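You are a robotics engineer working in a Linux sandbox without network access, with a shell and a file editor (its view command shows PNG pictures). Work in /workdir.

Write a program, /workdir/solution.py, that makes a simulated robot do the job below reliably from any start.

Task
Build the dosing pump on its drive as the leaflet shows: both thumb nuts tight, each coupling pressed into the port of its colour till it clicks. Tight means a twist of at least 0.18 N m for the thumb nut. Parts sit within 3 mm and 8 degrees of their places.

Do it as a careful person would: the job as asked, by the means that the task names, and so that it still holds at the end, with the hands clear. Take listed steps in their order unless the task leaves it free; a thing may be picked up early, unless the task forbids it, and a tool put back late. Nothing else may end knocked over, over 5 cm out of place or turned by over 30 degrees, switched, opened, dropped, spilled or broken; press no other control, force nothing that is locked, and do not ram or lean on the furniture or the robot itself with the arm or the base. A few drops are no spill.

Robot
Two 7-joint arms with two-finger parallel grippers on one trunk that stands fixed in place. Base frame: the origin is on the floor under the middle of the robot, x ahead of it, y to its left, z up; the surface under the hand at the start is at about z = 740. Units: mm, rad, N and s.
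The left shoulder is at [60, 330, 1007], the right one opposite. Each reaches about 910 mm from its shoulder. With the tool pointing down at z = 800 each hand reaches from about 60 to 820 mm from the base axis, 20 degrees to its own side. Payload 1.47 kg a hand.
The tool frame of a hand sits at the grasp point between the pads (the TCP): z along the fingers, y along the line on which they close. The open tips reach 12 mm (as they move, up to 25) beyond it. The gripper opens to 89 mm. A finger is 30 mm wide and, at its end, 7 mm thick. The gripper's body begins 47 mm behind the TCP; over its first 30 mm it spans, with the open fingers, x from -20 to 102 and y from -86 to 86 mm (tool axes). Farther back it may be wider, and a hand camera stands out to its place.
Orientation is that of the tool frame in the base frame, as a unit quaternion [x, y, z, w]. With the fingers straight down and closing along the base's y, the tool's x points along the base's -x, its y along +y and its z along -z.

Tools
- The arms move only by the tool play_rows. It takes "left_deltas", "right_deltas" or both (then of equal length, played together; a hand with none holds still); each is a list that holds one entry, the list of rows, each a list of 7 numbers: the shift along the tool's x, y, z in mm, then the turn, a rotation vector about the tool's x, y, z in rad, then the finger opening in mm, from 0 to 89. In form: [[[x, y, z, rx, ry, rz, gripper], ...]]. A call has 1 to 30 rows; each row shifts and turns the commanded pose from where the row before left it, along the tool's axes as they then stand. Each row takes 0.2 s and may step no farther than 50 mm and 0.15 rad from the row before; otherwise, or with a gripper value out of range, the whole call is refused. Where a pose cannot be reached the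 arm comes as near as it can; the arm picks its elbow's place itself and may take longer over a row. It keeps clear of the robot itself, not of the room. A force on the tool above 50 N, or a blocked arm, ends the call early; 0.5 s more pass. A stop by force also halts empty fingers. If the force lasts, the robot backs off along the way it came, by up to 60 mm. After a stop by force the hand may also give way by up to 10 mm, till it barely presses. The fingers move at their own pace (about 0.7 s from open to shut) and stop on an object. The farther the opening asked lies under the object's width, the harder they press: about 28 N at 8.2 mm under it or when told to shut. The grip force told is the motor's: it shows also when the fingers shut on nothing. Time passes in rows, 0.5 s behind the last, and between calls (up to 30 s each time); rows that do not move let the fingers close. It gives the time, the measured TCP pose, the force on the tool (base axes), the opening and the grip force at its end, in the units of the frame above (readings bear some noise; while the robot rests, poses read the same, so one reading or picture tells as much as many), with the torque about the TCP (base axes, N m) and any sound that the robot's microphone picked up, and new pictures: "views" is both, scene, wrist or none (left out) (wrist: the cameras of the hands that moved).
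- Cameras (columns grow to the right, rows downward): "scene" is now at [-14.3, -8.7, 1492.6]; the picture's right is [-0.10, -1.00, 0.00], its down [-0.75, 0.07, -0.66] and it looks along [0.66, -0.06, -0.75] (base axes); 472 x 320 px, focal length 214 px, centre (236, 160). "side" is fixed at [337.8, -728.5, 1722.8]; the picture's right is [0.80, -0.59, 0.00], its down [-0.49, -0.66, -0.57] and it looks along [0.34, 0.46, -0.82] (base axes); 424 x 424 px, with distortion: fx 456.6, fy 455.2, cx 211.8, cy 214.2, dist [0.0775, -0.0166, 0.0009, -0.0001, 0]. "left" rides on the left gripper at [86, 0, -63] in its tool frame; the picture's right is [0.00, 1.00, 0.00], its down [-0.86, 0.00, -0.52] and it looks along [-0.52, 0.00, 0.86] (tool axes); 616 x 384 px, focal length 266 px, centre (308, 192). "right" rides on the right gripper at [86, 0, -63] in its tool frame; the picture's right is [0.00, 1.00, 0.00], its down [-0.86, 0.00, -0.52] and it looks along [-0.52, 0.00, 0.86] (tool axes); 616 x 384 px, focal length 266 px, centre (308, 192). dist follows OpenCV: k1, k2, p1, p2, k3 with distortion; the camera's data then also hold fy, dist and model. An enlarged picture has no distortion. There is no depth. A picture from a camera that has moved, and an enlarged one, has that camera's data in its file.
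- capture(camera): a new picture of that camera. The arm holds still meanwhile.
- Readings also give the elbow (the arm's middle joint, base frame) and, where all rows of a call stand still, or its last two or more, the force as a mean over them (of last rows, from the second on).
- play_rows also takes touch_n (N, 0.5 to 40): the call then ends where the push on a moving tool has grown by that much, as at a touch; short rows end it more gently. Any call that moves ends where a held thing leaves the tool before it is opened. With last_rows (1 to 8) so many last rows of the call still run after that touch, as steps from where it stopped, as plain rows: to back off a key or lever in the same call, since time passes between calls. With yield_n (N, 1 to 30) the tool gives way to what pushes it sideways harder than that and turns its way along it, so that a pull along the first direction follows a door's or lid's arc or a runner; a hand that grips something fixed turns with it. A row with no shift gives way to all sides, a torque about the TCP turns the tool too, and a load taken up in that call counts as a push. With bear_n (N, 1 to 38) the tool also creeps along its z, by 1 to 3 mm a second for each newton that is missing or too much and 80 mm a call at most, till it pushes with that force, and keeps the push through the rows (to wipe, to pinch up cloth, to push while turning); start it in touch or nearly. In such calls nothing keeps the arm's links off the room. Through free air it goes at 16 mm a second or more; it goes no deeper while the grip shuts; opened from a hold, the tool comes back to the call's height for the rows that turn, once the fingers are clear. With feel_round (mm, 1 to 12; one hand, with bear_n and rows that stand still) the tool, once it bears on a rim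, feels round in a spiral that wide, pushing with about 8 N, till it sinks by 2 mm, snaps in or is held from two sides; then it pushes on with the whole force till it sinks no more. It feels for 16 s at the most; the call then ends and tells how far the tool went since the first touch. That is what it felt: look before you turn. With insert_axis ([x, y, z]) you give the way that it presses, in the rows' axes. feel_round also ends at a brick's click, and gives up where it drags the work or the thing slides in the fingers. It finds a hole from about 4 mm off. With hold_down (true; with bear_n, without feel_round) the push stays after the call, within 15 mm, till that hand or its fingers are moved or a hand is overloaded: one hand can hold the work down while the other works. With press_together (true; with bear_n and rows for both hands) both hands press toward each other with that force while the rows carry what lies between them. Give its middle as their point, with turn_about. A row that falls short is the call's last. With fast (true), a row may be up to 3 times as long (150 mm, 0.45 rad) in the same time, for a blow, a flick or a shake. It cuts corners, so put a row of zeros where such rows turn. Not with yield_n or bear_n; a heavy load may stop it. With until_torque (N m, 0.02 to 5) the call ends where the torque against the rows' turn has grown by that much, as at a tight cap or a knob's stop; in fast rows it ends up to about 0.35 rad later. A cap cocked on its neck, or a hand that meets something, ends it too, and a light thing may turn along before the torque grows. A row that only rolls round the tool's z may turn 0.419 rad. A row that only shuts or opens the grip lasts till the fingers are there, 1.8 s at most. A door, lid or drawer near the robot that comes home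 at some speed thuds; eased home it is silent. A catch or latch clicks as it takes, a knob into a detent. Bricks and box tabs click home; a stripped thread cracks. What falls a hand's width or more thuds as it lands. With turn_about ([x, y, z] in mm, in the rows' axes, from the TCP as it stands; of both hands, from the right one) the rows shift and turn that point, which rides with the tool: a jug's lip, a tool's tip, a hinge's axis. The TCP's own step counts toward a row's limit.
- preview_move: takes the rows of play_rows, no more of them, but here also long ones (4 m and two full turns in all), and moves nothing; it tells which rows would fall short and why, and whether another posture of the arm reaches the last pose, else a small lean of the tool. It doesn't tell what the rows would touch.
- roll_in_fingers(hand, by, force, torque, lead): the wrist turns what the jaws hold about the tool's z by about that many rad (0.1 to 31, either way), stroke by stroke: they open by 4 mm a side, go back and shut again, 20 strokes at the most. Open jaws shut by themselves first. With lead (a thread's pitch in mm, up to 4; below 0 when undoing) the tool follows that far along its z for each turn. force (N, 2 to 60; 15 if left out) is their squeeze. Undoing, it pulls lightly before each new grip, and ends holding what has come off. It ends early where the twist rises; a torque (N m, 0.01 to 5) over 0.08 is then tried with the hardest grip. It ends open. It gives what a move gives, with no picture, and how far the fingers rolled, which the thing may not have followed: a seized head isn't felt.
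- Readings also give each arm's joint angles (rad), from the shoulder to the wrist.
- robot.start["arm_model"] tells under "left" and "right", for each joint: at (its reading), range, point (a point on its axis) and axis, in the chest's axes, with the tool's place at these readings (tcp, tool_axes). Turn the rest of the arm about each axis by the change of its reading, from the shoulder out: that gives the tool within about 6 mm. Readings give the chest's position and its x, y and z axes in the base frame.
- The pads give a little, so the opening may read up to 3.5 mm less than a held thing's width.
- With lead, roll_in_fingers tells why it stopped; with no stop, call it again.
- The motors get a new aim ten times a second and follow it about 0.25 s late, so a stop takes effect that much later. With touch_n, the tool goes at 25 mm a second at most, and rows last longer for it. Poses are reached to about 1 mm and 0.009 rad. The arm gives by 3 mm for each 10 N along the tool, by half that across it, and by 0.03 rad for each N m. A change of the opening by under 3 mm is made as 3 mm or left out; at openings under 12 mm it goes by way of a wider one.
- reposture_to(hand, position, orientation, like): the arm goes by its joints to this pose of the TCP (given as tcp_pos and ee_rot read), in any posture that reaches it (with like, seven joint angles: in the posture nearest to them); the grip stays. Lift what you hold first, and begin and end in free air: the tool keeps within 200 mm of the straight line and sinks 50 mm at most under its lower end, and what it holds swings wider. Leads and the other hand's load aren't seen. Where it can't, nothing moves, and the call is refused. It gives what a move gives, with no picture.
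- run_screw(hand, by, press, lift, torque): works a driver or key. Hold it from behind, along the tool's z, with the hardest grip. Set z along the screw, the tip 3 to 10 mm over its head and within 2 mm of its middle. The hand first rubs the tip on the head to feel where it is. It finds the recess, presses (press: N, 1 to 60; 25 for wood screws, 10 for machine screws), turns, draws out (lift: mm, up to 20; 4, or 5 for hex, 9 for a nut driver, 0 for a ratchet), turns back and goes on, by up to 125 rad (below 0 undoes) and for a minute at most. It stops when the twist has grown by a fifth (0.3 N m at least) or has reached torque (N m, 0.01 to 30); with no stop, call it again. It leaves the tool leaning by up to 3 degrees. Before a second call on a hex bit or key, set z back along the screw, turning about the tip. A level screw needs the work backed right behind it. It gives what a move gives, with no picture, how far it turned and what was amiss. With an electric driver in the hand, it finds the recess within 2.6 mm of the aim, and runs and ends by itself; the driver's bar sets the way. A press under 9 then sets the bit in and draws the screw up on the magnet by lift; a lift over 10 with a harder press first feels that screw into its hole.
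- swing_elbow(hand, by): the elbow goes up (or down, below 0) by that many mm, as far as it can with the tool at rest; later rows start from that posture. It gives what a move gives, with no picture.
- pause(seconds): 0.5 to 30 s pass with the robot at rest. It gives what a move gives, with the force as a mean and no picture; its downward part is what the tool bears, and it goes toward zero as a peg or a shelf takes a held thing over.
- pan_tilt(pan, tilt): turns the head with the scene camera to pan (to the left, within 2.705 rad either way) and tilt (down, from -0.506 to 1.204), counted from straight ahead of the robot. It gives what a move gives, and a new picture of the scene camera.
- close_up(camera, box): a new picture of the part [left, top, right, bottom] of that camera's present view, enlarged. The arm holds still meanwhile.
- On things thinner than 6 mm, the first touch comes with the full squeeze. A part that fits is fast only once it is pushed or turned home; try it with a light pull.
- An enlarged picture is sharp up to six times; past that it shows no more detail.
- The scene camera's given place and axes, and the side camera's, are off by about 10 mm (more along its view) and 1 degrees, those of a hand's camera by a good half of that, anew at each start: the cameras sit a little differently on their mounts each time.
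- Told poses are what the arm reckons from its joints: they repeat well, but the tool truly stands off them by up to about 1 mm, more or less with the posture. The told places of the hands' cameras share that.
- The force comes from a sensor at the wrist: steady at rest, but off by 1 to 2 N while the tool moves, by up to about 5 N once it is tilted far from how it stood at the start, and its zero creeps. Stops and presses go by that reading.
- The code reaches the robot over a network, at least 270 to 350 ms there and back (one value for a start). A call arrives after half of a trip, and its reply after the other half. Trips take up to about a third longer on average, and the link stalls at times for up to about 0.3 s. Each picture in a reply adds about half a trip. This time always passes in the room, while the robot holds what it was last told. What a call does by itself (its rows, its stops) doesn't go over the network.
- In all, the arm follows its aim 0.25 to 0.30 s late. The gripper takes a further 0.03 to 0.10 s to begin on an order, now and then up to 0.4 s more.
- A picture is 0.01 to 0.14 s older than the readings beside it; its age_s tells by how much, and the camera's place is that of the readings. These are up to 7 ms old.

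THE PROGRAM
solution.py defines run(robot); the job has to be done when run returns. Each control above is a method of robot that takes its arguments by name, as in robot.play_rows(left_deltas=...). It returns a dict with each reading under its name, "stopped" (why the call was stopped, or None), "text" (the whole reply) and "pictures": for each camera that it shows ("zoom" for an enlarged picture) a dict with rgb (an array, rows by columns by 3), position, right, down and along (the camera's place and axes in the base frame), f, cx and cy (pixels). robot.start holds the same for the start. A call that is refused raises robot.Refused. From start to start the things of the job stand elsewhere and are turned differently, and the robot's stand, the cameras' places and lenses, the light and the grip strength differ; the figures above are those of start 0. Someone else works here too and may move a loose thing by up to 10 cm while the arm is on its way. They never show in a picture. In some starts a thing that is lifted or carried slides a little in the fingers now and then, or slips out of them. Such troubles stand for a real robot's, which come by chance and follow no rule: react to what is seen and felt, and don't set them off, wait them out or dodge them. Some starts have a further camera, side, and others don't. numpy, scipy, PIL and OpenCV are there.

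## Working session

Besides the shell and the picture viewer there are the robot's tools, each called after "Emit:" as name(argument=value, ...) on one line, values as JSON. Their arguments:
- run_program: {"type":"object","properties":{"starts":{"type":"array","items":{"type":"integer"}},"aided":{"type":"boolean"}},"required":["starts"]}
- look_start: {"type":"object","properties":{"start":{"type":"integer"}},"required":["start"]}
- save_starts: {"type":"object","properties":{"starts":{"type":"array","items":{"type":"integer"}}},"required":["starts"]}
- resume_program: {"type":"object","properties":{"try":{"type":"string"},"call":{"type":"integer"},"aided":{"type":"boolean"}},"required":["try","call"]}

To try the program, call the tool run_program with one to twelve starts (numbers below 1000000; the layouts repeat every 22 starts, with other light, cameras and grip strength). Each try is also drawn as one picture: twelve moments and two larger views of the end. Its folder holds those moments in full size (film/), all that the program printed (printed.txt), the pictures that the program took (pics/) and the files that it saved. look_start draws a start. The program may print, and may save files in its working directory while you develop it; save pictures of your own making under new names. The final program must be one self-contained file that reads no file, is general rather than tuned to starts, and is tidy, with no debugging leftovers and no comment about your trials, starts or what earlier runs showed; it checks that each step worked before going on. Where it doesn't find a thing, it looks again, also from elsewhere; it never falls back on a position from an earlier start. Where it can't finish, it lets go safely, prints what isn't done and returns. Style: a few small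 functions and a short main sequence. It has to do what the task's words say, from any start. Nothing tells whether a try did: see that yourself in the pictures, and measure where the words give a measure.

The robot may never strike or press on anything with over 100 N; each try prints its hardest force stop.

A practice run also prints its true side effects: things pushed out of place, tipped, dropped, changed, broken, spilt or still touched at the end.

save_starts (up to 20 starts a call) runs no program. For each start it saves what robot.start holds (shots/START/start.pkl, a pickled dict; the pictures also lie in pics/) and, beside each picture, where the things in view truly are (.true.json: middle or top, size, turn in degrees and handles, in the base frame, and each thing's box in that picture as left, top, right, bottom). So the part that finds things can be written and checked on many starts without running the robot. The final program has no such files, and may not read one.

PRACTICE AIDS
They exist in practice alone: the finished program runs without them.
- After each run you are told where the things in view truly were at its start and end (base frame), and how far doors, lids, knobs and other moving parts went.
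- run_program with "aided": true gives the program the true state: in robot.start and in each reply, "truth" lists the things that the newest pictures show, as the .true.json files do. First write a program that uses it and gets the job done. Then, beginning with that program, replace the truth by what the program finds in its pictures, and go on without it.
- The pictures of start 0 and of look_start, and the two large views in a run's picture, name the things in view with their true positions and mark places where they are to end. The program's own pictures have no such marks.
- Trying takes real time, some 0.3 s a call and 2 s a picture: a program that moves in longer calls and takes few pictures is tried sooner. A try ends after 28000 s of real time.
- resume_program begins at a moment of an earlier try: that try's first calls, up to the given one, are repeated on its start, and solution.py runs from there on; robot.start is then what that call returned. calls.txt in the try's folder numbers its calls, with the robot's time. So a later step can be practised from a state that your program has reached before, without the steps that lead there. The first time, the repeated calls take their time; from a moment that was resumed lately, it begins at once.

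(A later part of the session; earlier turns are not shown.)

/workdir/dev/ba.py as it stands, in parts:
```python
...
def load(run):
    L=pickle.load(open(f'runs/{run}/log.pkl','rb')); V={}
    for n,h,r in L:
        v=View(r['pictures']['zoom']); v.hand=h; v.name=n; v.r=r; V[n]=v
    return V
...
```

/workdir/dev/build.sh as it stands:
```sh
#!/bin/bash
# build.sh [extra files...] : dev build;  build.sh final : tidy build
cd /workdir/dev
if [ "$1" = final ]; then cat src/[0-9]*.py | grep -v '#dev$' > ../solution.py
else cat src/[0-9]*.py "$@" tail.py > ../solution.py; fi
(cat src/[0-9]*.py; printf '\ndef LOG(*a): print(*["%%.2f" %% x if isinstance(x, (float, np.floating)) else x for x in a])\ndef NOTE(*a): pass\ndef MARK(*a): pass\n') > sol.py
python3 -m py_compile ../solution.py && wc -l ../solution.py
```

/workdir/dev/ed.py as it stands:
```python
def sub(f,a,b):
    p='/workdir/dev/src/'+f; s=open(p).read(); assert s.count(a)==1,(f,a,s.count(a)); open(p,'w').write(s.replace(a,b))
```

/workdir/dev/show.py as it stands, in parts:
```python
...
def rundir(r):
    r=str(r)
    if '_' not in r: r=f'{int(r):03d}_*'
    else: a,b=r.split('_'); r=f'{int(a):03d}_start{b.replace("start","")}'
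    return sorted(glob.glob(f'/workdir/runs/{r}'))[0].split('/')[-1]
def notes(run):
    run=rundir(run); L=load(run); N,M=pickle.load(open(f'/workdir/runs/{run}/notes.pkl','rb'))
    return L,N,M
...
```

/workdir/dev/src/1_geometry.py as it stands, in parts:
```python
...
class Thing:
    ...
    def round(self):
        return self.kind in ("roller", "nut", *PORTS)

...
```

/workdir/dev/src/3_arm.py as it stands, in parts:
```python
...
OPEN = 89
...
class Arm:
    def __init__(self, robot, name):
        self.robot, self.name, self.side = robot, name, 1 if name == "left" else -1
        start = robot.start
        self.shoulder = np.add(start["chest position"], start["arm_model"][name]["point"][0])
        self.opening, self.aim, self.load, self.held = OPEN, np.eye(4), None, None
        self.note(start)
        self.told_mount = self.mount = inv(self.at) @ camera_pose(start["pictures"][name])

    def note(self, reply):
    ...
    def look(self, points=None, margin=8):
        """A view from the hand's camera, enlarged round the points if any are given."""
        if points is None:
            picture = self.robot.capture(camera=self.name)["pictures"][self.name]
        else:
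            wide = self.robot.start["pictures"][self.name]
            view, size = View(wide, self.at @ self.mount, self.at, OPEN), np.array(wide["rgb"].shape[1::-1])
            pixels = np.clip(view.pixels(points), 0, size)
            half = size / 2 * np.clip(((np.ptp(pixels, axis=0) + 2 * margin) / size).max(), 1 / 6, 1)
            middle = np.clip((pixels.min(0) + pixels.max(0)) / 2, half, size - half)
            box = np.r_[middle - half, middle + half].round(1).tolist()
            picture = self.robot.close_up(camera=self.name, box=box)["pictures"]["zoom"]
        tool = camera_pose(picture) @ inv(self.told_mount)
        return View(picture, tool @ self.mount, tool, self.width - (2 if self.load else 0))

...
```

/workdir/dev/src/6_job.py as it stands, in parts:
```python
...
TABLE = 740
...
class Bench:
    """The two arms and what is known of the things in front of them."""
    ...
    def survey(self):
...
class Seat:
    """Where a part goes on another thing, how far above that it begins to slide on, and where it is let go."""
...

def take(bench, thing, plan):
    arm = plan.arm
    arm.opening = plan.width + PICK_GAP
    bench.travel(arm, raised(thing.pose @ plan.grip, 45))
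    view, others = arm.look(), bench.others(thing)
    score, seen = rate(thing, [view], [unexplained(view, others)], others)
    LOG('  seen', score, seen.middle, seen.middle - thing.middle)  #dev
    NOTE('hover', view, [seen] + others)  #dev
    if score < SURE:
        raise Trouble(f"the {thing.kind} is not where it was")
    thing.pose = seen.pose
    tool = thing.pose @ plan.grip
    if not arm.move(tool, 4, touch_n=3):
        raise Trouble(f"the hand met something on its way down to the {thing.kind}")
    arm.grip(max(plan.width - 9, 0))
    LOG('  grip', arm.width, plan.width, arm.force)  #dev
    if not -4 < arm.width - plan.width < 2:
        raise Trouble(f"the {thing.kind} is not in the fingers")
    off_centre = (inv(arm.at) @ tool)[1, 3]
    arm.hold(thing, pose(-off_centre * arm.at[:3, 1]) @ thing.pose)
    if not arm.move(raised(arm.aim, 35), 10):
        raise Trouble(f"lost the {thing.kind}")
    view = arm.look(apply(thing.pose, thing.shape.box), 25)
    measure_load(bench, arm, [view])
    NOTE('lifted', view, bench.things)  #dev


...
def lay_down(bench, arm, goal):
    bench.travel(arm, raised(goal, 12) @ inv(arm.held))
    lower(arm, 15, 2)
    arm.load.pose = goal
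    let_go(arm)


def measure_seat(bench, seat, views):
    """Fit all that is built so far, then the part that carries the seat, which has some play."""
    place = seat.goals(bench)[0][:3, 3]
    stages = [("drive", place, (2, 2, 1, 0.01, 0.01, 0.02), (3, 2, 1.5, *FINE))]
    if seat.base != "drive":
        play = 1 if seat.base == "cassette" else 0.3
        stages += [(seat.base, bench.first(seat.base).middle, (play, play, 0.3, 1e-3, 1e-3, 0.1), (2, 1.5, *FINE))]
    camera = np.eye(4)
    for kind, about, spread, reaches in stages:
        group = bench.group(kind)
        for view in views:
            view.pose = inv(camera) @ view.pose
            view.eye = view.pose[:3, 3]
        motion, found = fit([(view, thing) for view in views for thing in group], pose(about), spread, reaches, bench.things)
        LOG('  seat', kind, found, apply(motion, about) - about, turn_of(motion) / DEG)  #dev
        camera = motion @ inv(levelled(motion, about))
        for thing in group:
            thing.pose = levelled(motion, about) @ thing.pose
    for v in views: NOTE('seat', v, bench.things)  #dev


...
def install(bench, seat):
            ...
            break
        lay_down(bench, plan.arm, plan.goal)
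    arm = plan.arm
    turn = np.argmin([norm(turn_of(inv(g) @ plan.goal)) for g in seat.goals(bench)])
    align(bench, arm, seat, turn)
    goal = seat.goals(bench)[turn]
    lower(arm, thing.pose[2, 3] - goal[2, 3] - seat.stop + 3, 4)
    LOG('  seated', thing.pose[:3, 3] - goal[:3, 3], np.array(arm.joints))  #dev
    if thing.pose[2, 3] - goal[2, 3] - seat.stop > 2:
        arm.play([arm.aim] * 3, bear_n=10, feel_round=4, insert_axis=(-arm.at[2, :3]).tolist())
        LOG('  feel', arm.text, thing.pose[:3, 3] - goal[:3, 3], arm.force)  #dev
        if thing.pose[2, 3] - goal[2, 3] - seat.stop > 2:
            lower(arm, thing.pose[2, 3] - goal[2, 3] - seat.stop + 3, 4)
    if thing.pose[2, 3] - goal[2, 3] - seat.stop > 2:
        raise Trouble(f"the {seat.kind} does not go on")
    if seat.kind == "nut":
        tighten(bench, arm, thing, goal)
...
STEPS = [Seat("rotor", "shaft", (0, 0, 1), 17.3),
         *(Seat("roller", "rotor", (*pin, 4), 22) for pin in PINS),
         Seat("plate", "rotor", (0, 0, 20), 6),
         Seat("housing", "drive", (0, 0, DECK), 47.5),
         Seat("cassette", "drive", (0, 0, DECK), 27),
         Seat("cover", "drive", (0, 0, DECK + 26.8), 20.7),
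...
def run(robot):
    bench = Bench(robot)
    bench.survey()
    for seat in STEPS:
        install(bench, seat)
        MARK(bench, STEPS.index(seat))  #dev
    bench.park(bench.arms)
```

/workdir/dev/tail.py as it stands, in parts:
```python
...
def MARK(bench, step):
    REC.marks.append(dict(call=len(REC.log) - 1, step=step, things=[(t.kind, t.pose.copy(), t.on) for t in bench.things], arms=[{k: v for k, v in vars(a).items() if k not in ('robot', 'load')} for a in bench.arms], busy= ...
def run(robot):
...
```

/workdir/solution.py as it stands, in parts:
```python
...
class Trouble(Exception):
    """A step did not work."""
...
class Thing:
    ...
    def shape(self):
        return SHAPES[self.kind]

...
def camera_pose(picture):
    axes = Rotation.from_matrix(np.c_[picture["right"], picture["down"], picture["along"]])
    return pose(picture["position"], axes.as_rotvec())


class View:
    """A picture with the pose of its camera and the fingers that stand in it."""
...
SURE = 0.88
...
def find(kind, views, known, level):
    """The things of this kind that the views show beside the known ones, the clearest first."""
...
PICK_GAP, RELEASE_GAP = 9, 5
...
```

```bash
cd /workdir; grep -v "find\|swing" runs/015_start0/dev.txt | grep -v "^left_\|^right_\|^chest\|^head\|^t:" | cut -c1-260
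```

```text
[31] rotor [766.16 -25.99 751.83] left cost 2.30 lean 25.00 direct
[34]   seen 1.54 [766.01 -26.28 751.6 ] [-0.14 -0.28 -0.22]
[36]   grip 50.80 51 [-1.6  0.   0.1]
[38]   load 0.40 [-0.63  0.01  0.5 ] [-0.09  0.18  0.72] [0.38 0.41 0.4  0.36]
[41]   load 0.44 [ 0.44  0.3  -0.76] [ 0.22 -0.32  0.02] [0.45 0.28 0.45 0.39]
[41]   seat drive 0.62 [-1.33  0.17 -0.04] [ 0.16  0.52 -0.21]
[41]   seat shaft 0.18 [-0.   -0.04 -0.01] [ 0.   -0.    1.22]
[41]   change [ 0.29  0.75 -0.91] [ 0.64  0.23 -1.09]
[42]   miss [ 0.88 -0.24] False
[43]   miss [ 0.98 -0.24] False
[44]   miss [ 0.98 -0.24] False
[45]   lower 23.27 left 3.63 [-1.5  0.2  0.2] True
[45]   seated [ 0.19 -0.04  0.26] [ 0.5   0.94  0.27  1.22 -0.29  0.57  0.05]
[47]   away [-1.8  0.3 -0.7] None
[48] roller [492.19  -5.97 747.51] right cost 1.23 lean 0.00 direct
[54]   seen 1.43 [491.43  -6.45 747.28] [-0.76 -0.47 -0.24]
[56]   grip 17.60 18 [ 0.2 -0.1  0.1]
[58]   load 0.71 [ 0.06 -0.32 -0.79] [-0.01 -0.78 -0.  ] [0.59 0.7  0.72 0.71]
[61]   load 0.45 [ 0.19  0.07 -0.39] [0.77 0.43 0.  ] [0.45 0.46 0.44 0.41]
[61]   seat drive 0.38 [-0.31 -0.11  1.57] [ 0.14 -0.08  0.45]
[61]   seat rotor 0.46 [-0.34 -0.15 -0.56] [-0.    0.    0.14]
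[61]   change [ 0.76 -0.24 -1.92] [ 0.77 -0.42 -0.64]
[62]   miss [ 0.49 -0.12] False
[63]   lower 27.04 left 1.29 [-0.3 -0.2  2.8] False
[63]   seated [-0.2  -0.04 -1.36] [ 0.05  0.76  0.33  1.4  -0.25  1.01 -0.13]
[65]   away [ 0.1  0.2 -0.1] None
[66] roller [761.1  278.02 747.06] left cost 3.40 lean 15.00 direct
[70]   seen 1.48 [761.41 278.03 747.07] [0.31 0.01 0.02]
[72]   grip 18.00 18 [-0.8 -0.2  0.2]
[74]   load 0.54 [ 0.   -0.15  0.07] [-0.04  0.12  0.  ] [0.54 0.49 0.54 0.53]
[77]   load 0.53 [ 0.23 -0.31 -0.59] [-0.18  0.37  0.  ] [0.53 0.53 0.53 0.53]
[77]   seat drive 0.46 [ 0.34  0.97 -1.26] [-0.18  0.58 -0.25]
[77]   seat rotor 0.46 [ 0.18 -0.09  0.07] [0.02 0.   1.16]
[77]   change [-0.38 -0.51  0.7 ] [ 0.07 -0.43 -1.08]
[78]   miss [-0.39  0.1 ] False
[79]   lower 27.07 left 3.13 [-1.2  0.4  3.1] False
[79]   seated [0.74 0.09 0.54] [ 0.52  0.94  0.26  1.14 -0.26  0.84  0.06]
[81]   away [-1.3  0.3 -0.4] None
[82] roller [683.47 203.97 747.22] right cost 6.81 lean 40.00 direct
[88]   seen 1.54 [682.91 203.03 747.17] [-0.56 -0.94 -0.05]
[90]   grip 17.60 18 [ 0.1 -0.1  0.3]
[92]   load 0.77 [-0.65 -0.01 -1.53] [-0.01 -1.45 -0.  ] [0.56 0.78 0.78 0.38]
[94] elbow [-0.56  0.48  0.73  2.29 -0.28 -0.17 -0.28] [-0.56  0.48  0.73  2.29 -0.28 -0.17 -0.28] .9]
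right hand out of reach, approached as far as the arm can: row 1
[96]   load 0.55 [ 0.67 -0.46  0.35] [0.02 0.25 0.  ] [0.42 0.56 0.49 0.41]
[96]   seat drive 0.46 [-0.56 -0.57 -0.32] [-0.62  0.99 -0.17]
[96]   seat rotor 0.45 [ 0.14 -0.01 -0.26] [0.01 0.   0.36]
[96]   change [-0.4   1.43  0.97] [ 0.26 -0.    0.04]
[97]   miss [ 0.87 -0.13] False
[98]   miss [0.87 0.07] False
[99]   miss [0.77 0.27] False
[100]   lower 27.35 left 3.87 [0.1 0.  0.5] True
[100]   seated [-0.44 -0.6   1.05] [-0.48  0.55  0.64  2.29 -0.27 -0.24 -0.3 ]
[102]   away [ 0.1 -0.3  0. ] None
[103] roller [ 736.52 -127.22  747.61] right cost 6.05 lean 0.00 direct
[105]   seen 1.05 [ 736.7  -128.24  747.71] [ 0.19 -1.02  0.09]
[107]   grip 17.60 18 [ 0.2  0.1 -0.2]
[109]   load 0.72 [-0.64 -0.06 -0.63] [ 0.08 -0.76  0.  ] [0.4  0.71 0.73 0.71]
[112]   load 0.56 [ 1.06 -0.23 -0.55] [-0.24  0.6  -0.  ] [0.57 0.57 0.57 0.54]
[112]   seat drive 0.32 [0.04 0.42 1.51] [-0.8  -0.62 -0.  ]
[112]   seat rotor 0.38 [-0.39  0.   -0.32] [0.01 0.02 0.47]
[112]   change [ 0.63 -0.64 -2.35] [-0.3  -0.56 -0.46]
[113]   miss [ 0.73 -0.11] False
[114]   miss [ 0.73 -0.11] False
[115]   miss [ 0.83 -0.11] False
[116]   lower 27.71 left 2.80 [0.  0.  0.2] True
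[116]   seated [-0.79  0.08 -0.4 ] [ 0.1   0.74  0.19  1.4  -0.15  1.02  0.78]
[118]   away [-0.2  0.1 -0.2] None
[119] plate [646.43 150.3  749.82] right cost 2.16 lean 15.00 direct
[121]   seen 1.34 [645.68 149.44 749.44] [-0.75 -0.86 -0.38]
[123]   grip 15.90 16 [0.  0.3 0.2]
[125]   load 0.41 [-1.44  0.34 -0.1 ] [-0.03  0.07  0.11] [0.26 0.43 0.35 0.35]
[128]   load 0.49 [ 0.34 -0.61 -0.15] [-0.2  -1.08 -0.54] [0.42 0.49 0.5  0.42]
[128]   seat drive 0.55 [-0.37 -0.7  -1.55] [-0.62  0.75  0.1 ]
[128]   seat rotor 0.43 [ 0.01  0.18 -0.13] [-0.01  0.02 -1.98]
[128]   change [-0.2   0.88  2.44] [-0.5   1.33  1.02]
[129]   miss [ 1.03 -0.1 ] False
[130]   miss [ 0.93 -0.2 ] False
[131]   miss [ 1.23 -0.2 ] False
[132]   lower 12.22 left 6.70 [1.1 0.  0.6] True
[132]   seated [ 0.26 -0.26  3.14] [-0.14  0.49  0.44  1.87 -0.22  0.55 -0.16]
[133]   feel t: 317.7
right joints allow a turn about the tool's z of: [4.014, -3.316]
the right tool went since the first touch: [2.2, 1.8, -0.7]
stopped in row 3 (right hand): it sank and bears again, or is held from two sides; the commanded pose is now the measured one [2.36 1.45 2.28] [-0.5 -0.8  0.9]
[134]   lower 5.28 left 5.28 [-0.1 -0.6  0.4] True
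[134] Traceback (most recent call last):
  File "solution.py", line 1101, in run
    _run(REC)
    ~~~~^^^^^
  File "solution.py", line 1060, in run
    install(bench, seat)
    ~~~~~~~^^^^^^^^^^^^^
  File "solution.py", line 1031, in install
    raise Trouble(f"the {seat.kind} does not go on")
<run_path>.Trouble: the plate does not go on
```

```bash
cd /workdir; python3 - <<'E'
import sys; sys.path.insert(0,'dev')
from kin import *
L=load('015_start0')
print(L[93][2]['text'][-700:]); print(L[94][1],L[94][2]['text'])
E
cd dev; python3 - <<'E'
from ed import sub
sub('6_job.py','Seat("plate", "rotor", (0, 0, 20), 6)','Seat("plate", "rotor", (0, 0, 21), 5)')
s=open('src/6_job.py').read().replace('seat.stop > 2:','seat.stop > 3:').replace('(2, 2, 1, 0.01','(2, 2, 0.3, 0.01'); open('src/6_job.py','w').write(s)
sub('3_arm.py','by=100','by=30')
E
./build.sh
```

```text
.4, 0.0, -0.2]
left_ft_torque: [0.0, -0.07, 0.0]
left_width: 24.0
left_grip_force: 0.1
left_joint angles: [-0.489, 0.209, 0.082, 1.892, -0.021, 1.037, -0.401]
left_elbow: [161.0, 378.9, 1282.9]
right_tcp_pos: [634.2, -182.3, 859.2]
right_ee_rot: [0.896, 0.264, 0.343, -0.097]
right_contact_force: [-0.1, 0.0, -0.1]
right_ft_torque: [-0.01, -0.04, -0.01]
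right_width: 17.6
right_grip_force: 19.1
right_joint angles: [-0.56, 0.476, 0.731, 2.293, -0.276, -0.171, -0.276]
right_elbow: [222.1, -389.9, 1248.9]
right joints allow a turn about the tool's z of: [4.887, -3.84]
chest position: [-0.0, -0.0, 1007.0]
chest axes: [[1.0, 0.0, 0.0], [0.0, 1.0, 0.0], [0.0, 0.0, 1.0]]
head pan, tilt: [-0.098, 0.85]
{'hand': 'right', 'by': 100} t: 236.7
left_tcp_pos: [539.7, 540.0, 930.2]
left_ee_rot: [1.0, -0.002, 0.002, -0.001]
left_contact_force: [-0.4, 0.1, -0.2]
left_ft_torque: [0.0, -0.08, 0.01]
left_width: 24.0
left_grip_force: 0.2
left_joint angles: [-0.489, 0.209, 0.082, 1.892, -0.021, 1.037, -0.401]
left_elbow: [161.0, 378.9, 1282.9]
right_tcp_pos: [634.2, -182.2, 859.4]
right_ee_rot: [0.896, 0.264, 0.343, -0.097]
right_contact_force: [-0.1, 0.0, -0.1]
right_ft_torque: [-0.01, -0.03, -0.01]
right_width: 17.6
right_grip_force: 19.6
right_joint angles: [-0.559, 0.476, 0.733, 2.293, -0.276, -0.171, -0.276]
right_elbow: [222.1, -389.9, 1248.9]
right hand out of reach, approached as far as the arm can: row 1
chest position: [-0.0, -0.0, 1007.0]
chest axes: [[1.0, 0.0, 0.0], [0.0, 1.0, 0.0], [0.0, 0.0, 1.0]]
head pan, tilt: [-0.098, 0.85]
1108 ../solution.py
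```

Emit:
run_program(starts=[0])

```text
start 0: the program ran to its end; ended at 878 s after 243 calls; force stops 0; side effects: none; picture: runs/016_start0/film.png
truly, at the start (base frame, mm): pump rotor middle [767.0, -26.0, 753.0], turned 16.0 degrees; pump roller middle [493.0, -6.0, 748.0], turned -146.0 degrees; pump roller middle [762.0, 278.0, 748.0], turned 8.0 degrees; pump roller middle [684.0, 204.0, 748.0], turned -94.0 degrees; rotor plate middle [647.0, 151.0, 750.0], turned -177.0 degrees; pump housing middle [541.0, -414.0, 753.0], turned 110.0 degrees; tube cassette middle [692.0, -618.0, 752.0], turned 88.0 degrees; pump cover middle [785.0, -371.0, 750.0], turned -88.0 degrees; thumb nut middle [556.0, -85.0, 749.0], turned 77.0 degrees; thumb nut middle [550.0, 7.0, 749.0], turned -37.0 degrees; inlet coupling middle [824.0, 126.0, 748.0], turned -76.0 degrees; outlet coupling middle [564.0, 249.0, 748.0], turned -39.0 degrees; coupling holder middle [769.0, 97.0, 751.0], turned -120.0 degrees
truly, at the end (base frame, mm): pump rotor middle [660.0, -160.0, 808.0], turned -6.0 degrees; pump roller middle [678.0, -145.0, 807.0], turned -153.0 degrees; pump roller middle [645.0, -142.0, 807.0], turned -16.0 degrees; pump roller middle [642.0, -174.0, 807.0], turned -100.0 degrees; rotor plate middle [660.0, -160.0, 826.0], turned 174.0 degrees; pump housing middle [665.0, -160.0, 808.0], turned -90.0 degrees; tube cassette middle [645.0, -160.0, 807.0], turned -90.0 degrees; pump cover middle [666.0, -160.0, 832.0], turned -90.0 degrees; thumb nut middle [660.0, -218.0, 835.0], turned 128.0 degrees; thumb nut middle [660.0, -102.0, 835.0], turned 137.0 degrees; inlet coupling middle [471.0, -110.0, 749.0], turned 180.0 degrees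; outlet coupling middle [564.0, 249.0, 748.0], turned -39.0 degrees; coupling holder middle [769.0, 97.0, 751.0], turned -120.0 degrees
l(bench, seat)
    ~~~~~~~^^^^^^^^^^^^^
  File "solution.py", line 1015, in install
    take(bench, thing, plan)
    ~~~~^^^^^^^^^^^^^^^^^^^^
  File "solution.py", line 895, in take
    raise Trouble(f"the {thing.kind} is not where it was")
<run_path>.Trouble: the inlet coupling is not where it was

calls 244 cpu 59
```

```bash
cd /workdir; grep -v "find\|swing" runs/016_start0/dev.txt | grep -v "^left_\|^right_\|^chest\|^head\|^t:" | cut -c1-260 | sed -n '/plate/,$p'; grep elbow runs/016_start0/dev.txt | grep '^\['
```

```text
[123] plate [646.24 150.14 749.51] right cost 2.15 lean 15.00 direct
[125]   seen 1.40 [645.64 149.14 749.12] [-0.6  -1.   -0.39]
[127]   grip 15.90 16 [0.1 0.4 0.2]
[129]   load 0.41 [-0.94 -0.03  0.61] [-0.27  0.07  0.29] [0.34 0.42 0.34 0.34]
[132]   load 0.50 [-0.12 -0.2  -0.81] [ 0.21 -1.21 -0.29] [0.5  0.5  0.5  0.41]
[132]   seat drive 0.47 [-0.49 -0.41 -1.31] [-0.37  0.71  0.18]
[132]   seat rotor 0.42 [-0.06 -0.31 -0.17] [-0.02  0.01  0.36]
[132]   change [-2.4   1.32  0.81] [ 0.62  1.31 -0.62]
[133]   miss [-0.09 -0.58] False
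[134]   lower 11.47 left 4.94 [ 0.8  0.1 -0.2] True
[134]   seated [0.39 0.54 1.17] [ 0.47  0.46 -0.23  1.87  0.26  0.55 -0.34]
[136]   away [-0.1  0.  -0.3] None
[137] housing [ 537.89 -414.75  753.05] right cost 0.64 lean 0.00 relay
[139] elbow [ 0.32  0.25 -0.58  2.25  0.21  0.69  0.38] [ 0.32  0.25 -0.58  2.25  0.21  0.69  0.38] .1]
right hand out of reach, approached as far as the arm can: row 1
[140]   seen 1.51 [ 539.36 -413.64  751.95] [ 1.46  1.11 -1.11]
[142]   grip 13.20 13.60 [-0.5  0.1 -0.1]
[144]   load 0.67 [-0.56  0.1  -0.32] [ 0.06 -0.58  0.55] [0.68 0.64 0.68 0.39]
[146]   lower 15 left 2.31 [ 0.   0.1 -0.4] True
[148]   away [ 0.   0.1 -0.3] None
[148] housing [ 444.55 -162.91  753.4 ] right cost 2.61 lean 10.00 direct
[150]   seen 1.53 [ 443.55 -160.97  752.01] [-1.    1.93 -1.39]
[152]   grip 27.20 27.50 [-0.4  0.4 -0.1]
[154]   load 0.62 [-0.32 -0.57 -0.3 ] [-0.09 -0.45 -0.11] [0.62 0.24 0.62 0.31]
[157]   load 0.60 [ 0.14 -0.23  0.31] [ 0.08 -0.02 -0.01] [0.6  0.28 0.6  0.31]
[157]   seat drive 0.33 [-0.13  0.61  1.19] [-0.37 -0.84 -0.  ]
[157]   change [ 0.02 -1.01 -0.5 ] [ 0.15 -0.17 -0.16]
[158]   miss [0.29 0.21] False
[160]   lower 54.05 left 3.63 [0.2 0.2 0. ] True
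[160]   seated [-0.61 -0.38  0.05] [ 0.35  0.68 -0.22  1.46  0.18  1.17  0.07]
[162]   away [ 0.3  0.2 -0.1] None
[163] cassette [ 688.42 -617.83  750.58] right cost 5.20 lean 15.00 direct
[165] elbow [-0.09  1.16 -0.58  0.81  0.3   1.17  1.17] [-0.14  1.14 -0.46  0.8   0.17  1.16  1.21] .0]
right hand out of reach, approached as far as the arm can: row 1
[166]   seen 1.42 [ 691.36 -617.53  751.06] [2.94 0.3  0.48]
[168]   grip 28.10 28 [ 0.3  0.1 -0.2]
[170]   load 0.67 [-0.37  0.15 -0.63] [ 0.2  -0.5   0.29] [0.67 0.3  0.67 0.43]
[173]   load 0.61 [ 0.35  0.28 -0.52] [0.05 0.   0.01] [0.61 0.21 0.62 0.31]
[173]   seat drive 0.43 [ 0.96 -1.55 -1.25] [-0.17  0.55 -0.05]
[173]   change [-1.18  1.3   0.71] [-0.08 -0.2   0.07]
[174]   miss [-0.    0.26] False
[175]   lower 32.86 left 4.58 [0.  0.1 0.6] True
[175]   seated [ 0.71 -0.22  1.33] [-0.13  0.47  0.38  1.9   0.14  0.75 -1.46]
[177]   away [-0.1  0.4 -0.1] None
[178] cover [ 780.99 -371.92  747.38] right cost 1.30 lean 10.00 direct
[180]   seen 1.26 [ 782.87 -372.12  747.85] [ 1.88 -0.2   0.47]
[182]   grip 28.80 30 [-0.2  0.3  0.2]
[184]   load 0.43 [-0.52 -0.52 -0.21] [ 0.13 -0.34  0.03] [0.43 0.42 0.44 0.22]
[187]   load 0.41 [-0.53  0.34  0.84] [ 0.1  -0.27  0.12] [0.41 0.19 0.42 0.24]
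[187]   seat drive 0.41 [-0.91 -0.73  0.07] [ 1.18 -0.79 -0.05]
[187]   change [-1.33  0.    0.07] [-0.1   0.53 -0.12]
[188]   miss [-0.45 -0.43] False
[189]   miss [-0.55 -0.43] False
[190]   miss [-0.55  0.77] False
[191]   lower 25.90 left 24.07 [-0.1  0.   0.6] True
[191]   seated [ 0.02 -0.58 21.3 ] [ 0.28  0.46 -0.01  1.76  0.    0.73  0.01]
[192]   feel t: 451.6
right joints allow a turn about the tool's z of: [3.665, -3.665]
the right tool went since the first touch: [0.2, 1.6, -20.1]
stopped in row 3 (right hand): it sank and bears again, or is held from two sides; the commanded pose is now the measured one [0.74 1.12 1.25] [-0.1  0.6  0.9]
[194]   away [-0.3  0.2 -0.3] None
[195] nut [549.88   6.96 747.86] right cost 0.67 lean 0.00 direct
[197]   seen 1.39 [549.4    6.03 747.45] [-0.48 -0.94 -0.41]
[199]   grip 25.60 25.80 [ 0.1  0.3 -0.2]
[201]   load 0.42 [ 1.6  -0.01 -1.6 ] [-0.11  1.41  0.  ] [0.44 0.35 0.42 0.42]
[204]   load 0.43 [ 1.51 -0.36 -0.79] [-0.26  1.11 -0.  ] [0.41 0.42 0.45 0.43]
[204]   seat drive 0.26 [-0.36  1.27  0.75] [-0.31  0.16  0.74]
[204]   change [ 1.73 -0.93 -1.76] [-0.33 -1.3  -0.64]
[205]   miss [ 0.34 -0.21] False
[206]   lower 6.84 left 0.49 [-0.8  0.   1.5] False
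[206]   seated [-0.14  0.07 12.34] [ 0.32  0.72  0.07  1.29 -0.06  1.16 -0.14]
[207]   roll [ 660.4 -102.5  861.9] [0.3 0.2 0.2] 
 t: 540.3
fingers rolled: 18.85
strokes: 7
[208]   roll [ 660.1 -103.   859.2] [-0.4  0.2 -0.1] 
 t: 602.1
fingers rolled: 15.708
strokes: 6
[209]   roll [ 660.1 -102.2  858.2] [-0.2  0.3 -0.2] 
 t: 637.4
fingers rolled: 5.376
strokes: 4
stopped: the twist at the wrist rose to the torque asked for
[211] nut [556.73 -84.87 747.51] right cost 2.64 lean 0.00 direct
[214] elbow [ 0.    0.53  0.51  1.86 -0.34  0.84 -1.94] [ 0.18  0.49  0.31  1.87 -0.2   0.82 -2.03] .1]
right hand out of reach, approached as far as the arm can: row 1
[215]   seen 1.03 [556.7  -86.04 747.36] [-0.02 -1.17 -0.14]
[217]   grip 25.20 25.80 [1.7 3.9 0.3]
[219]   load 0.36 [ 0.32  0.12 -0.95] [0.25 3.08 0.  ] [0.37 0.34 0.37 0.34]
[222]   load 0.48 [ 2.25 -0.13 -1.38] [-0.71 -0.64  0.  ] [0.5  0.49 0.51 0.51]
[222]   seat drive 0.30 [-0.77 -0.18  0.47] [ 0.27 -0.   -0.61]
[222]   change [ 1.9  -2.71  0.14] [-0.43  0.81  0.24]
[223]   miss [-0.09 -0.19] False
[224]   lower 7.63 left 1.72 [-0.9  0.   3.8] False
[224]   seated [-0.09  0.43 12.93] [ 0.24  0.59 -0.06  1.49  0.02  1.09 -0.09]
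[225]   roll [ 659.8 -218.5  866.6] [-0.4  0.1 -0.2] 
 t: 735.3
fingers rolled: 18.85
strokes: 7
[226]   roll [ 660.2 -218.3  865. ] [-0.5  0.1 -0.2] 
 t: 797.2
fingers rolled: 15.708
strokes: 6
[227]   roll [ 660.6 -217.6  864.2] [-0.4  0.3 -0.1] 
 t: 832.5
fingers rolled: 5.201
strokes: 4
stopped: the twist at the wrist rose to the torque asked for
[229] inlet coupling [822.96 125.16 747.69] left cost 5.77 lean 30.00 relay
[233]   seen 1.05 [823.55 125.76 747.81] [0.58 0.6  0.12]
[235]   grip 46.80 47.00 [-0.7 -1.1  1.1]
[237]   load 0.50 [ 0.87 -0.31  0.86] [-1.04 -0.49 -0.02] [0.5  0.4  0.51 0.5 ]
[239]   lower 15 left 1.30 [-1.5 -0.7  0.9] True
[241]   away [-1.3 -0.6  0.5] None
[241] inlet coupling [ 480.   -110.35  748.4 ] left cost 0.72 lean 10.00 direct
[243]   seen -0.04 [ 479.05 -108.42  748.43] [-0.95  1.94  0.03]
[243] Traceback (most recent call last):
  File "solution.py", line 1101, in run
    _run(REC)
    ~~~~^^^^^
  File "solution.py", line 1060, in run
    install(bench, seat)
    ~~~~~~~^^^^^^^^^^^^^
  File "solution.py", line 1015, in install
    take(bench, thing, plan)
    ~~~~^^^^^^^^^^^^^^^^^^^^
  File "solution.py", line 895, in take
    raise Trouble(f"the {thing.kind} is not where it was")
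<run_path>.Trouble: the inlet coupling is not where it was

[99] elbow [-0.74  0.58  0.9   2.28 -0.34 -0.11 -0.4 ] [-0.34  0.41  0.67  2.12  1.36  0.07 -1.82] 74, 2.124, 1.361, 0.073, -1.82]
[139] elbow [ 0.32  0.25 -0.58  2.25  0.21  0.69  0.38] [ 0.32  0.25 -0.58  2.25  0.21  0.69  0.38] .1]
[165] elbow [-0.09  1.16 -0.58  0.81  0.3   1.17  1.17] [-0.14  1.14 -0.46  0.8   0.17  1.16  1.21] .0]
[214] elbow [ 0.    0.53  0.51  1.86 -0.34  0.84 -1.94] [ 0.18  0.49  0.31  1.87 -0.2   0.82 -2.03] .1]
```

```bash
cd /workdir; export OMP_NUM_THREADS=1; python3 dev/show.py 16 131,156,172,186,201,203,221,237,243 3 1
```

```text
9
```

View /tmp/s.png

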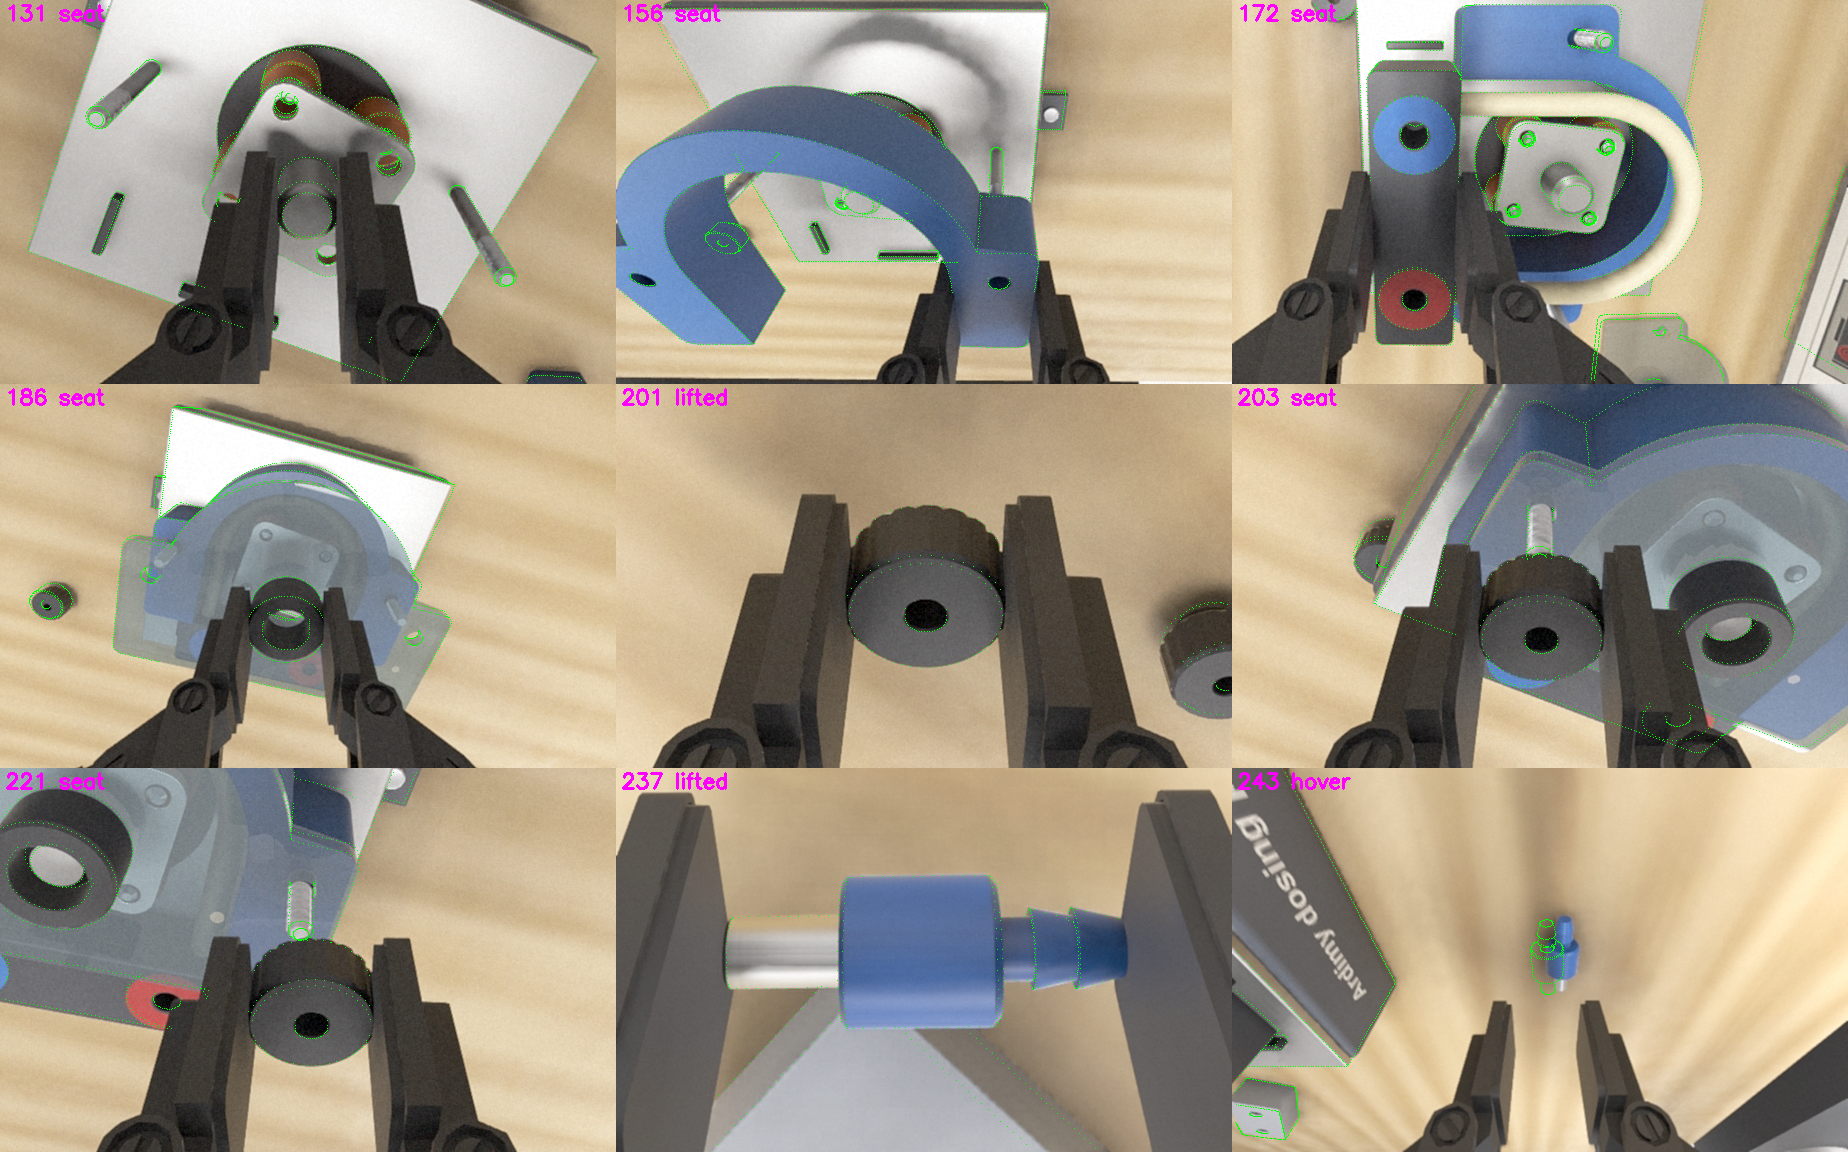

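```bash
cd /workdir/dev; python3 - <<'E'
from ed import sub
sub('3_arm.py','''        self.told_mount = self.mount = inv(self.at) @ camera_pose(start["pictures"][name])
''','''        self.lens = start["pictures"][name]
        self.told_mount = self.mount = inv(self.at) @ camera_pose(self.lens)
''')
sub('3_arm.py','''            wide = self.robot.start["pictures"][self.name]
            view, size = View(wide, self.at @ self.mount, self.at, OPEN), np.array(wide["rgb"].shape[1::-1])
''','''            view, size = View(self.lens, self.at @ self.mount, self.at, OPEN), np.array(self.lens["rgb"].shape[1::-1])
''')
sub('6_job.py','''def take(bench, thing, plan):
    arm = plan.arm
    arm.opening = plan.width + PICK_GAP
''','''def approach(bench, thing, plan):
    """Look at a thing from just above; False where it has moved, so that the plan no longer fits."""
    arm = plan.arm
    arm.opening = plan.width + PICK_GAP
''')
sub('6_job.py','''    if score < SURE:
        raise Trouble(f"the {thing.kind} is not where it was")
    thing.pose = seen.pose
    tool =''','''    found = [seen] if score > SURE else find(thing.kind, [view], others, TABLE)
    if not found:
        raise Trouble(f"the {thing.kind} is not where it was")
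    thing.pose = min(found, key=lambda other: norm(other.middle - thing.middle)).pose
    return score > SURE


def take(bench, thing, plan):
    arm = plan.arm
    tool =''')
sub('6_job.py','''        take(bench, thing, plan)
        if direct:
            break
        lay_down(bench, plan.arm, plan.goal)
''','''        if approach(bench, thing, plan):
            take(bench, thing, plan)
            if direct:
                break
            lay_down(bench, plan.arm, plan.goal)
''')
sub('6_job.py','''    bench = Bench(robot)
    bench.survey()
    for seat in STEPS:
''','''    bench = Bench(robot)
    bench.survey()
    for seat in STEPS:
        if STEPS.index(seat) < SKIP: continue  #dev
''')
E
cat >> tail.py <<'E'
SKIP = 0
if 'RESUME' in globals():
    import base64 as _b
    _M = _pickle.loads(_b.b64decode(RESUME)); SKIP = _M['step'] + 1
    def _init(s, robot):
        s.arms = []
        for d in _M['arms']:
            a = Arm.__new__(Arm); vars(a).update(d); a.robot = robot; a.load = None
            a.lens = {**d['lens'], 'rgb': np.zeros((384, 616, 3), np.uint8)}; s.arms.append(a)
        s.things = [Thing(*t) for t in _M['things']]; s.busy = {a for a in s.arms if a.name in _M['busy']}
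    Bench.__init__ = _init
    Bench.survey = lambda s: None
E
cat > resume.py <<'E'
"""resume.py run step -> builds solution.py that goes on after that step; prints try and call"""
import sys,base64,subprocess
from show import *
L,N,M=notes(sys.argv[1]); m=next(m for m in M if m['step']==int(sys.argv[2]))
for a in m['arms']:
    a['lens']={k:v for k,v in a.get('lens',L[0][2]['pictures'].get(a['name'])).items() if k!='rgb'} if 'lens' not in a else {k:v for k,v in a['lens'].items() if k!='rgb'}
open('/tmp/res.py','w').write('\nRESUME = %r\n'%base64.b64encode(pickle.dumps(m)))
subprocess.run(['/workdir/dev/build.sh','/tmp/res.py',*sys.argv[3:]]); print(rundir(sys.argv[1]),m['call'])
E
sed -i "s/if k not in ('robot', 'load')}/if k not in ('robot', 'load', 'lens')} | {'lens': {k: v for k, v in a.lens.items() if k != 'rgb'}}/" tail.py
./build.sh; python3 resume.py 16 10; sed -n 226,230p ../runs/016_start0/calls.txt
```

```text
1129 ../solution.py
1131 ../solution.py
016_start0 229
226 797.2 s roll_in_fingers
227 832.5 s roll_in_fingers
228 835.0 s play_rows
229 835.5 s close_up
230 841.7 s play_rows
```

Emit:
resume_program(try="016_start0", call=229)

```text
start 0: the program ran to its end; ended at 919 s after 32 calls; force stops 0; side effects: pump inlet on the floor; picture: runs/017_start0/film.png
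truly, at the start (base frame, mm): pump rotor middle [767.0, -26.0, 753.0], turned 16.0 degrees; pump roller middle [493.0, -6.0, 748.0], turned -146.0 degrees; pump roller middle [762.0, 278.0, 748.0], turned 8.0 degrees; pump roller middle [684.0, 204.0, 748.0], turned -94.0 degrees; rotor plate middle [647.0, 151.0, 750.0], turned -177.0 degrees; pump housing middle [541.0, -414.0, 753.0], turned 110.0 degrees; tube cassette middle [692.0, -618.0, 752.0], turned 88.0 degrees; pump cover middle [785.0, -371.0, 750.0], turned -88.0 degrees; thumb nut middle [556.0, -85.0, 749.0], turned 77.0 degrees; thumb nut middle [550.0, 7.0, 749.0], turned -37.0 degrees; inlet coupling middle [824.0, 126.0, 748.0], turned -76.0 degrees; outlet coupling middle [564.0, 249.0, 748.0], turned -39.0 degrees; coupling holder middle [769.0, 97.0, 751.0], turned -120.0 degrees
truly, at the end (base frame, mm): pump rotor middle [660.0, -160.0, 808.0], turned -6.0 degrees; pump roller middle [678.0, -145.0, 807.0], turned -153.0 degrees; pump roller middle [645.0, -142.0, 807.0], turned -16.0 degrees; pump roller middle [642.0, -174.0, 807.0], turned -100.0 degrees; rotor plate middle [660.0, -160.0, 826.0], turned 174.0 degrees; pump housing middle [665.0, -160.0, 808.0], turned -90.0 degrees; tube cassette middle [646.0, -160.0, 807.0], turned -90.0 degrees; pump cover middle [666.0, -160.0, 832.0], turned -90.0 degrees; thumb nut middle [660.0, -218.0, 835.0], turned 128.0 degrees; thumb nut middle [660.0, -102.0, 835.0], turned 137.0 degrees; inlet coupling middle [697.0, 1097.0, 42.0], turned -136.0 degrees; outlet coupling middle [564.0, 249.0, 748.0], turned -39.0 degrees
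(arm, goal)
    ~~~~~~~^^^^^^^^^^^
  File "solution.py", line 787, in go
    raise Trouble(f"the {arm.name} arm did not arrive ({arm.stopped})")
<run_path>.Trouble: the right arm did not arrive (stopped in row 10 (left hand): the held thing left the tool; the commanded pose is now the measured one)

calls 33 cpu 5
```

```bash
cd /workdir; ls runs | tail -1; grep -v "swing" runs/017*/dev.txt | grep -v "^left_\|^right_\|^chest\|^head\|^t:" | cut -c1-260
```

```text
017_start0
[0] inlet coupling [822.96 125.16 747.69] left cost 5.77 lean 30.00 relay
[4]   seen 1.08 [823.84 125.92 747.79] [0.88 0.76 0.1 ]
[6]   grip 46.80 47.00 [-0.7 -1.1  1. ]
[8]   load 0.52 [ 1.36 -0.38  0.33] [-0.68  0.02  0.  ] [0.51 0.49 0.53 0.51]
[10]   lower 15 left 2.70 [-1.3 -0.8  1. ] True
[12]   away [-1.3 -0.8  0.2] None
[12] inlet coupling [ 480.   -110.35  748.4 ] left cost 0.72 lean 10.00 direct
[14]   seen -0.02 [ 479.55 -107.51  748.4 ] [-0.45  2.85 -0.  ]
[14]   find inlet coupling [(1.41, [488.0, -110.0, 748.0])]
[14] inlet coupling [ 487.57 -109.96  748.08] left cost 0.72 lean 10.00 direct
[16]   seen 1.33 [ 487.91 -109.7   747.8 ] [ 0.34  0.27 -0.28]
[18]   grip 16.80 16.80 [ 0.5 -1.1  1. ]
[20]   load 0.42 [-0.62 -0.25  0.12] [-0.17  0.43  0.  ] [0.41 0.42 0.43 0.41]
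[23]   load 0.46 [-0.33 -0.32 -0.76] [ 0.04 -0.72  0.  ] [0.46 0.46 0.47 0.46]
[23]   seat drive 0.38 [1.43 1.07 0.07] [-0.33  0.51 -0.17]
[23]   seat cassette 0.52 [ 0.26 -0.12 -0.15] [-0.01 -0.05 -0.16]
[23]   change [ 0.62 -1.04  1.38] [-0.59  0.57  0.08]
[24]   miss [-0.02 -0.56] False
[25]   lower 11.29 left 4.66 [-3.4 -1.7  2.5] True
[25]   seated [0.55 0.41 9.87] [ 1.25  0.75 -0.42  1.85 -2.28  0.8   2.92]
[27]   away [-3.9 -1.5  1.9] None
[30] refused it found no way there; nothing moved
[32] Traceback (most recent call last):
  File "solution.py", line 1112, in run
    _run(REC)
    ~~~~^^^^^
  File "solution.py", line 1069, in run
    install(bench, seat)
    ~~~~~~~^^^^^^^^^^^^^
  File "solution.py", line 1047, in install
    press(bench, arm, thing, goal)
    ~~~~~^^^^^^^^^^^^^^^^^^^^^^^^^
  File "solution.py", line 1007, in press
    bench.travel(arm, raised(tool, 22))
    ~~~~~~~~~~~~^^^^^^^^^^^^^^^^^^^^^^^
  File "solution.py", line 800, in travel
    self.go(arm, goal)
    ~~~~~~~^^^^^^^^^^^
  File "solution.py", line 787, in go
    raise Trouble(f"the {arm.name} arm did not arrive ({arm.stopped})")
<run_path>.Trouble: the right arm did not arrive (stopped in row 10 (left hand): the held thing left the tool; the commanded pose is now the measured one)
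```

```bash
cd /workdir; export OMP_NUM_THREADS=1; cat > dev/calls.py <<'E'
import sys; sys.path.insert(0,'/workdir/dev')
from show import *
L=load(rundir(sys.argv[1])); a,b=int(sys.argv[2]),int(sys.argv[3])
for i,(n,k,r) in list(enumerate(L))[a:b+1]:
    if isinstance(r,str): print(i,n,'REFUSED',r); continue
    if n in('capture','close_up'): print(i,n,k['camera']); continue
    s=k.get('hand') or list(k)[0].split('_')[0]
    rows=k.get(s+'_deltas',[[]])[0]
    extra=[l for l in r['text'].split('\n') if not l.startswith(('left_','right_','chest','head','t:')) and 'allow a turn' not in l]
    print(i,n,s,len(rows),'open',round(rows[-1][6],1) if rows else '',{x:y for x,y in k.items() if 'deltas' not in x and x not in('hand','like','position','orientation')},r.get('t'),r.get(s+'_tcp_pos'),'w',r.get(s+'_width'),'g',r.get(s+'_grip_force'),'F',r.get(s+'_contact_force'),np.array(r.get(s+'_joint angles',0)) if len(sys.argv)>4 else '',[e[:150] for e in extra])
E
python3 dev/calls.py 17 21 32 j; python3 dev/show.py 17 16,20,22,23 2 1
```

```text
21 play_rows left 23 open 7.8 {} 894.4 [577.3, -125.2, 851.8] w 16.8 g 20.8 F [-3.6, -1.5, 1.8] [ 1.23  0.71 -0.4   1.86 -2.26  0.79  2.88] []
22 close_up left
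23 capture left
24 play_rows left 2 open 7.8 {'touch_n': 3} 898.4 [579.0, -124.0, 846.5] w 16.8 g 21.0 F [-3.6, -1.5, 1.7] [ 1.23  0.73 -0.4   1.86 -2.29  0.8   2.9 ] []
25 play_rows left 8 open 7.8 {'touch_n': 4} 901.0 [579.5, -124.2, 840.0] w 16.8 g 21.1 F [-3.4, -1.7, 2.5] [ 1.25  0.75 -0.42  1.85 -2.28  0.8   2.92] ["stopped in row 8 (left hand): the force on the tool changed by as much as was asked; the commanded pose now lies on the row's line, as far along as th"]
26 play_rows left 3 open 22.8 {} 902.7 [578.7, -124.2, 840.1] w 22.8 g 0.0 F [-3.6, -1.4, 2.2] [ 1.25  0.75 -0.42  1.86 -2.28  0.8   2.92] []
27 play_rows left 8 open 22.8 {'touch_n': 4} 905.2 [579.1, -123.9, 870.4] w 22.8 g 0.1 F [-3.9, -1.5, 1.9] [ 1.25  0.68 -0.43  1.88 -2.28  0.77  2.87] []
28 play_rows left 30 open 0.0 {} 912.3 [546.2, 443.2, 920.3] w 8.0 g 27.7 F [-0.8, -0.3, 0.5] [ 0.04  0.53 -0.51  1.51 -2.71 -1.03  2.52] []
29 play_rows left 7 open 0.0 {} 914.6 [540.5, 540.4, 929.0] w 8.0 g 27.5 F [-0.3, -0.8, 0.2] [-0.17  0.86 -0.58  0.98 -2.7  -1.4   2.49] []
30 reposture_to REFUSED it found no way there; nothing moved
31 play_rows left 1 open 0.0 {} 916.1 [540.5, 540.2, 929.0] w 8.0 g 27.8 F [-0.3, -0.7, 0.3] [-0.17  0.86 -0.58  0.98 -2.7  -1.4   2.49] []
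32 play_rows right 24 open 0.0 {} 919.3 [563.6, -382.9, 916.9] w 0.0 g 19.6 F [-0.1, 0.1, -0.5] [-0.3   0.17  0.21  1.98 -0.04  0.99 -0.27] ['heard: thud, thud', 'stopped in row 10 (left hand): the held thing left the tool; the commanded pose is now the measured one']
4
```

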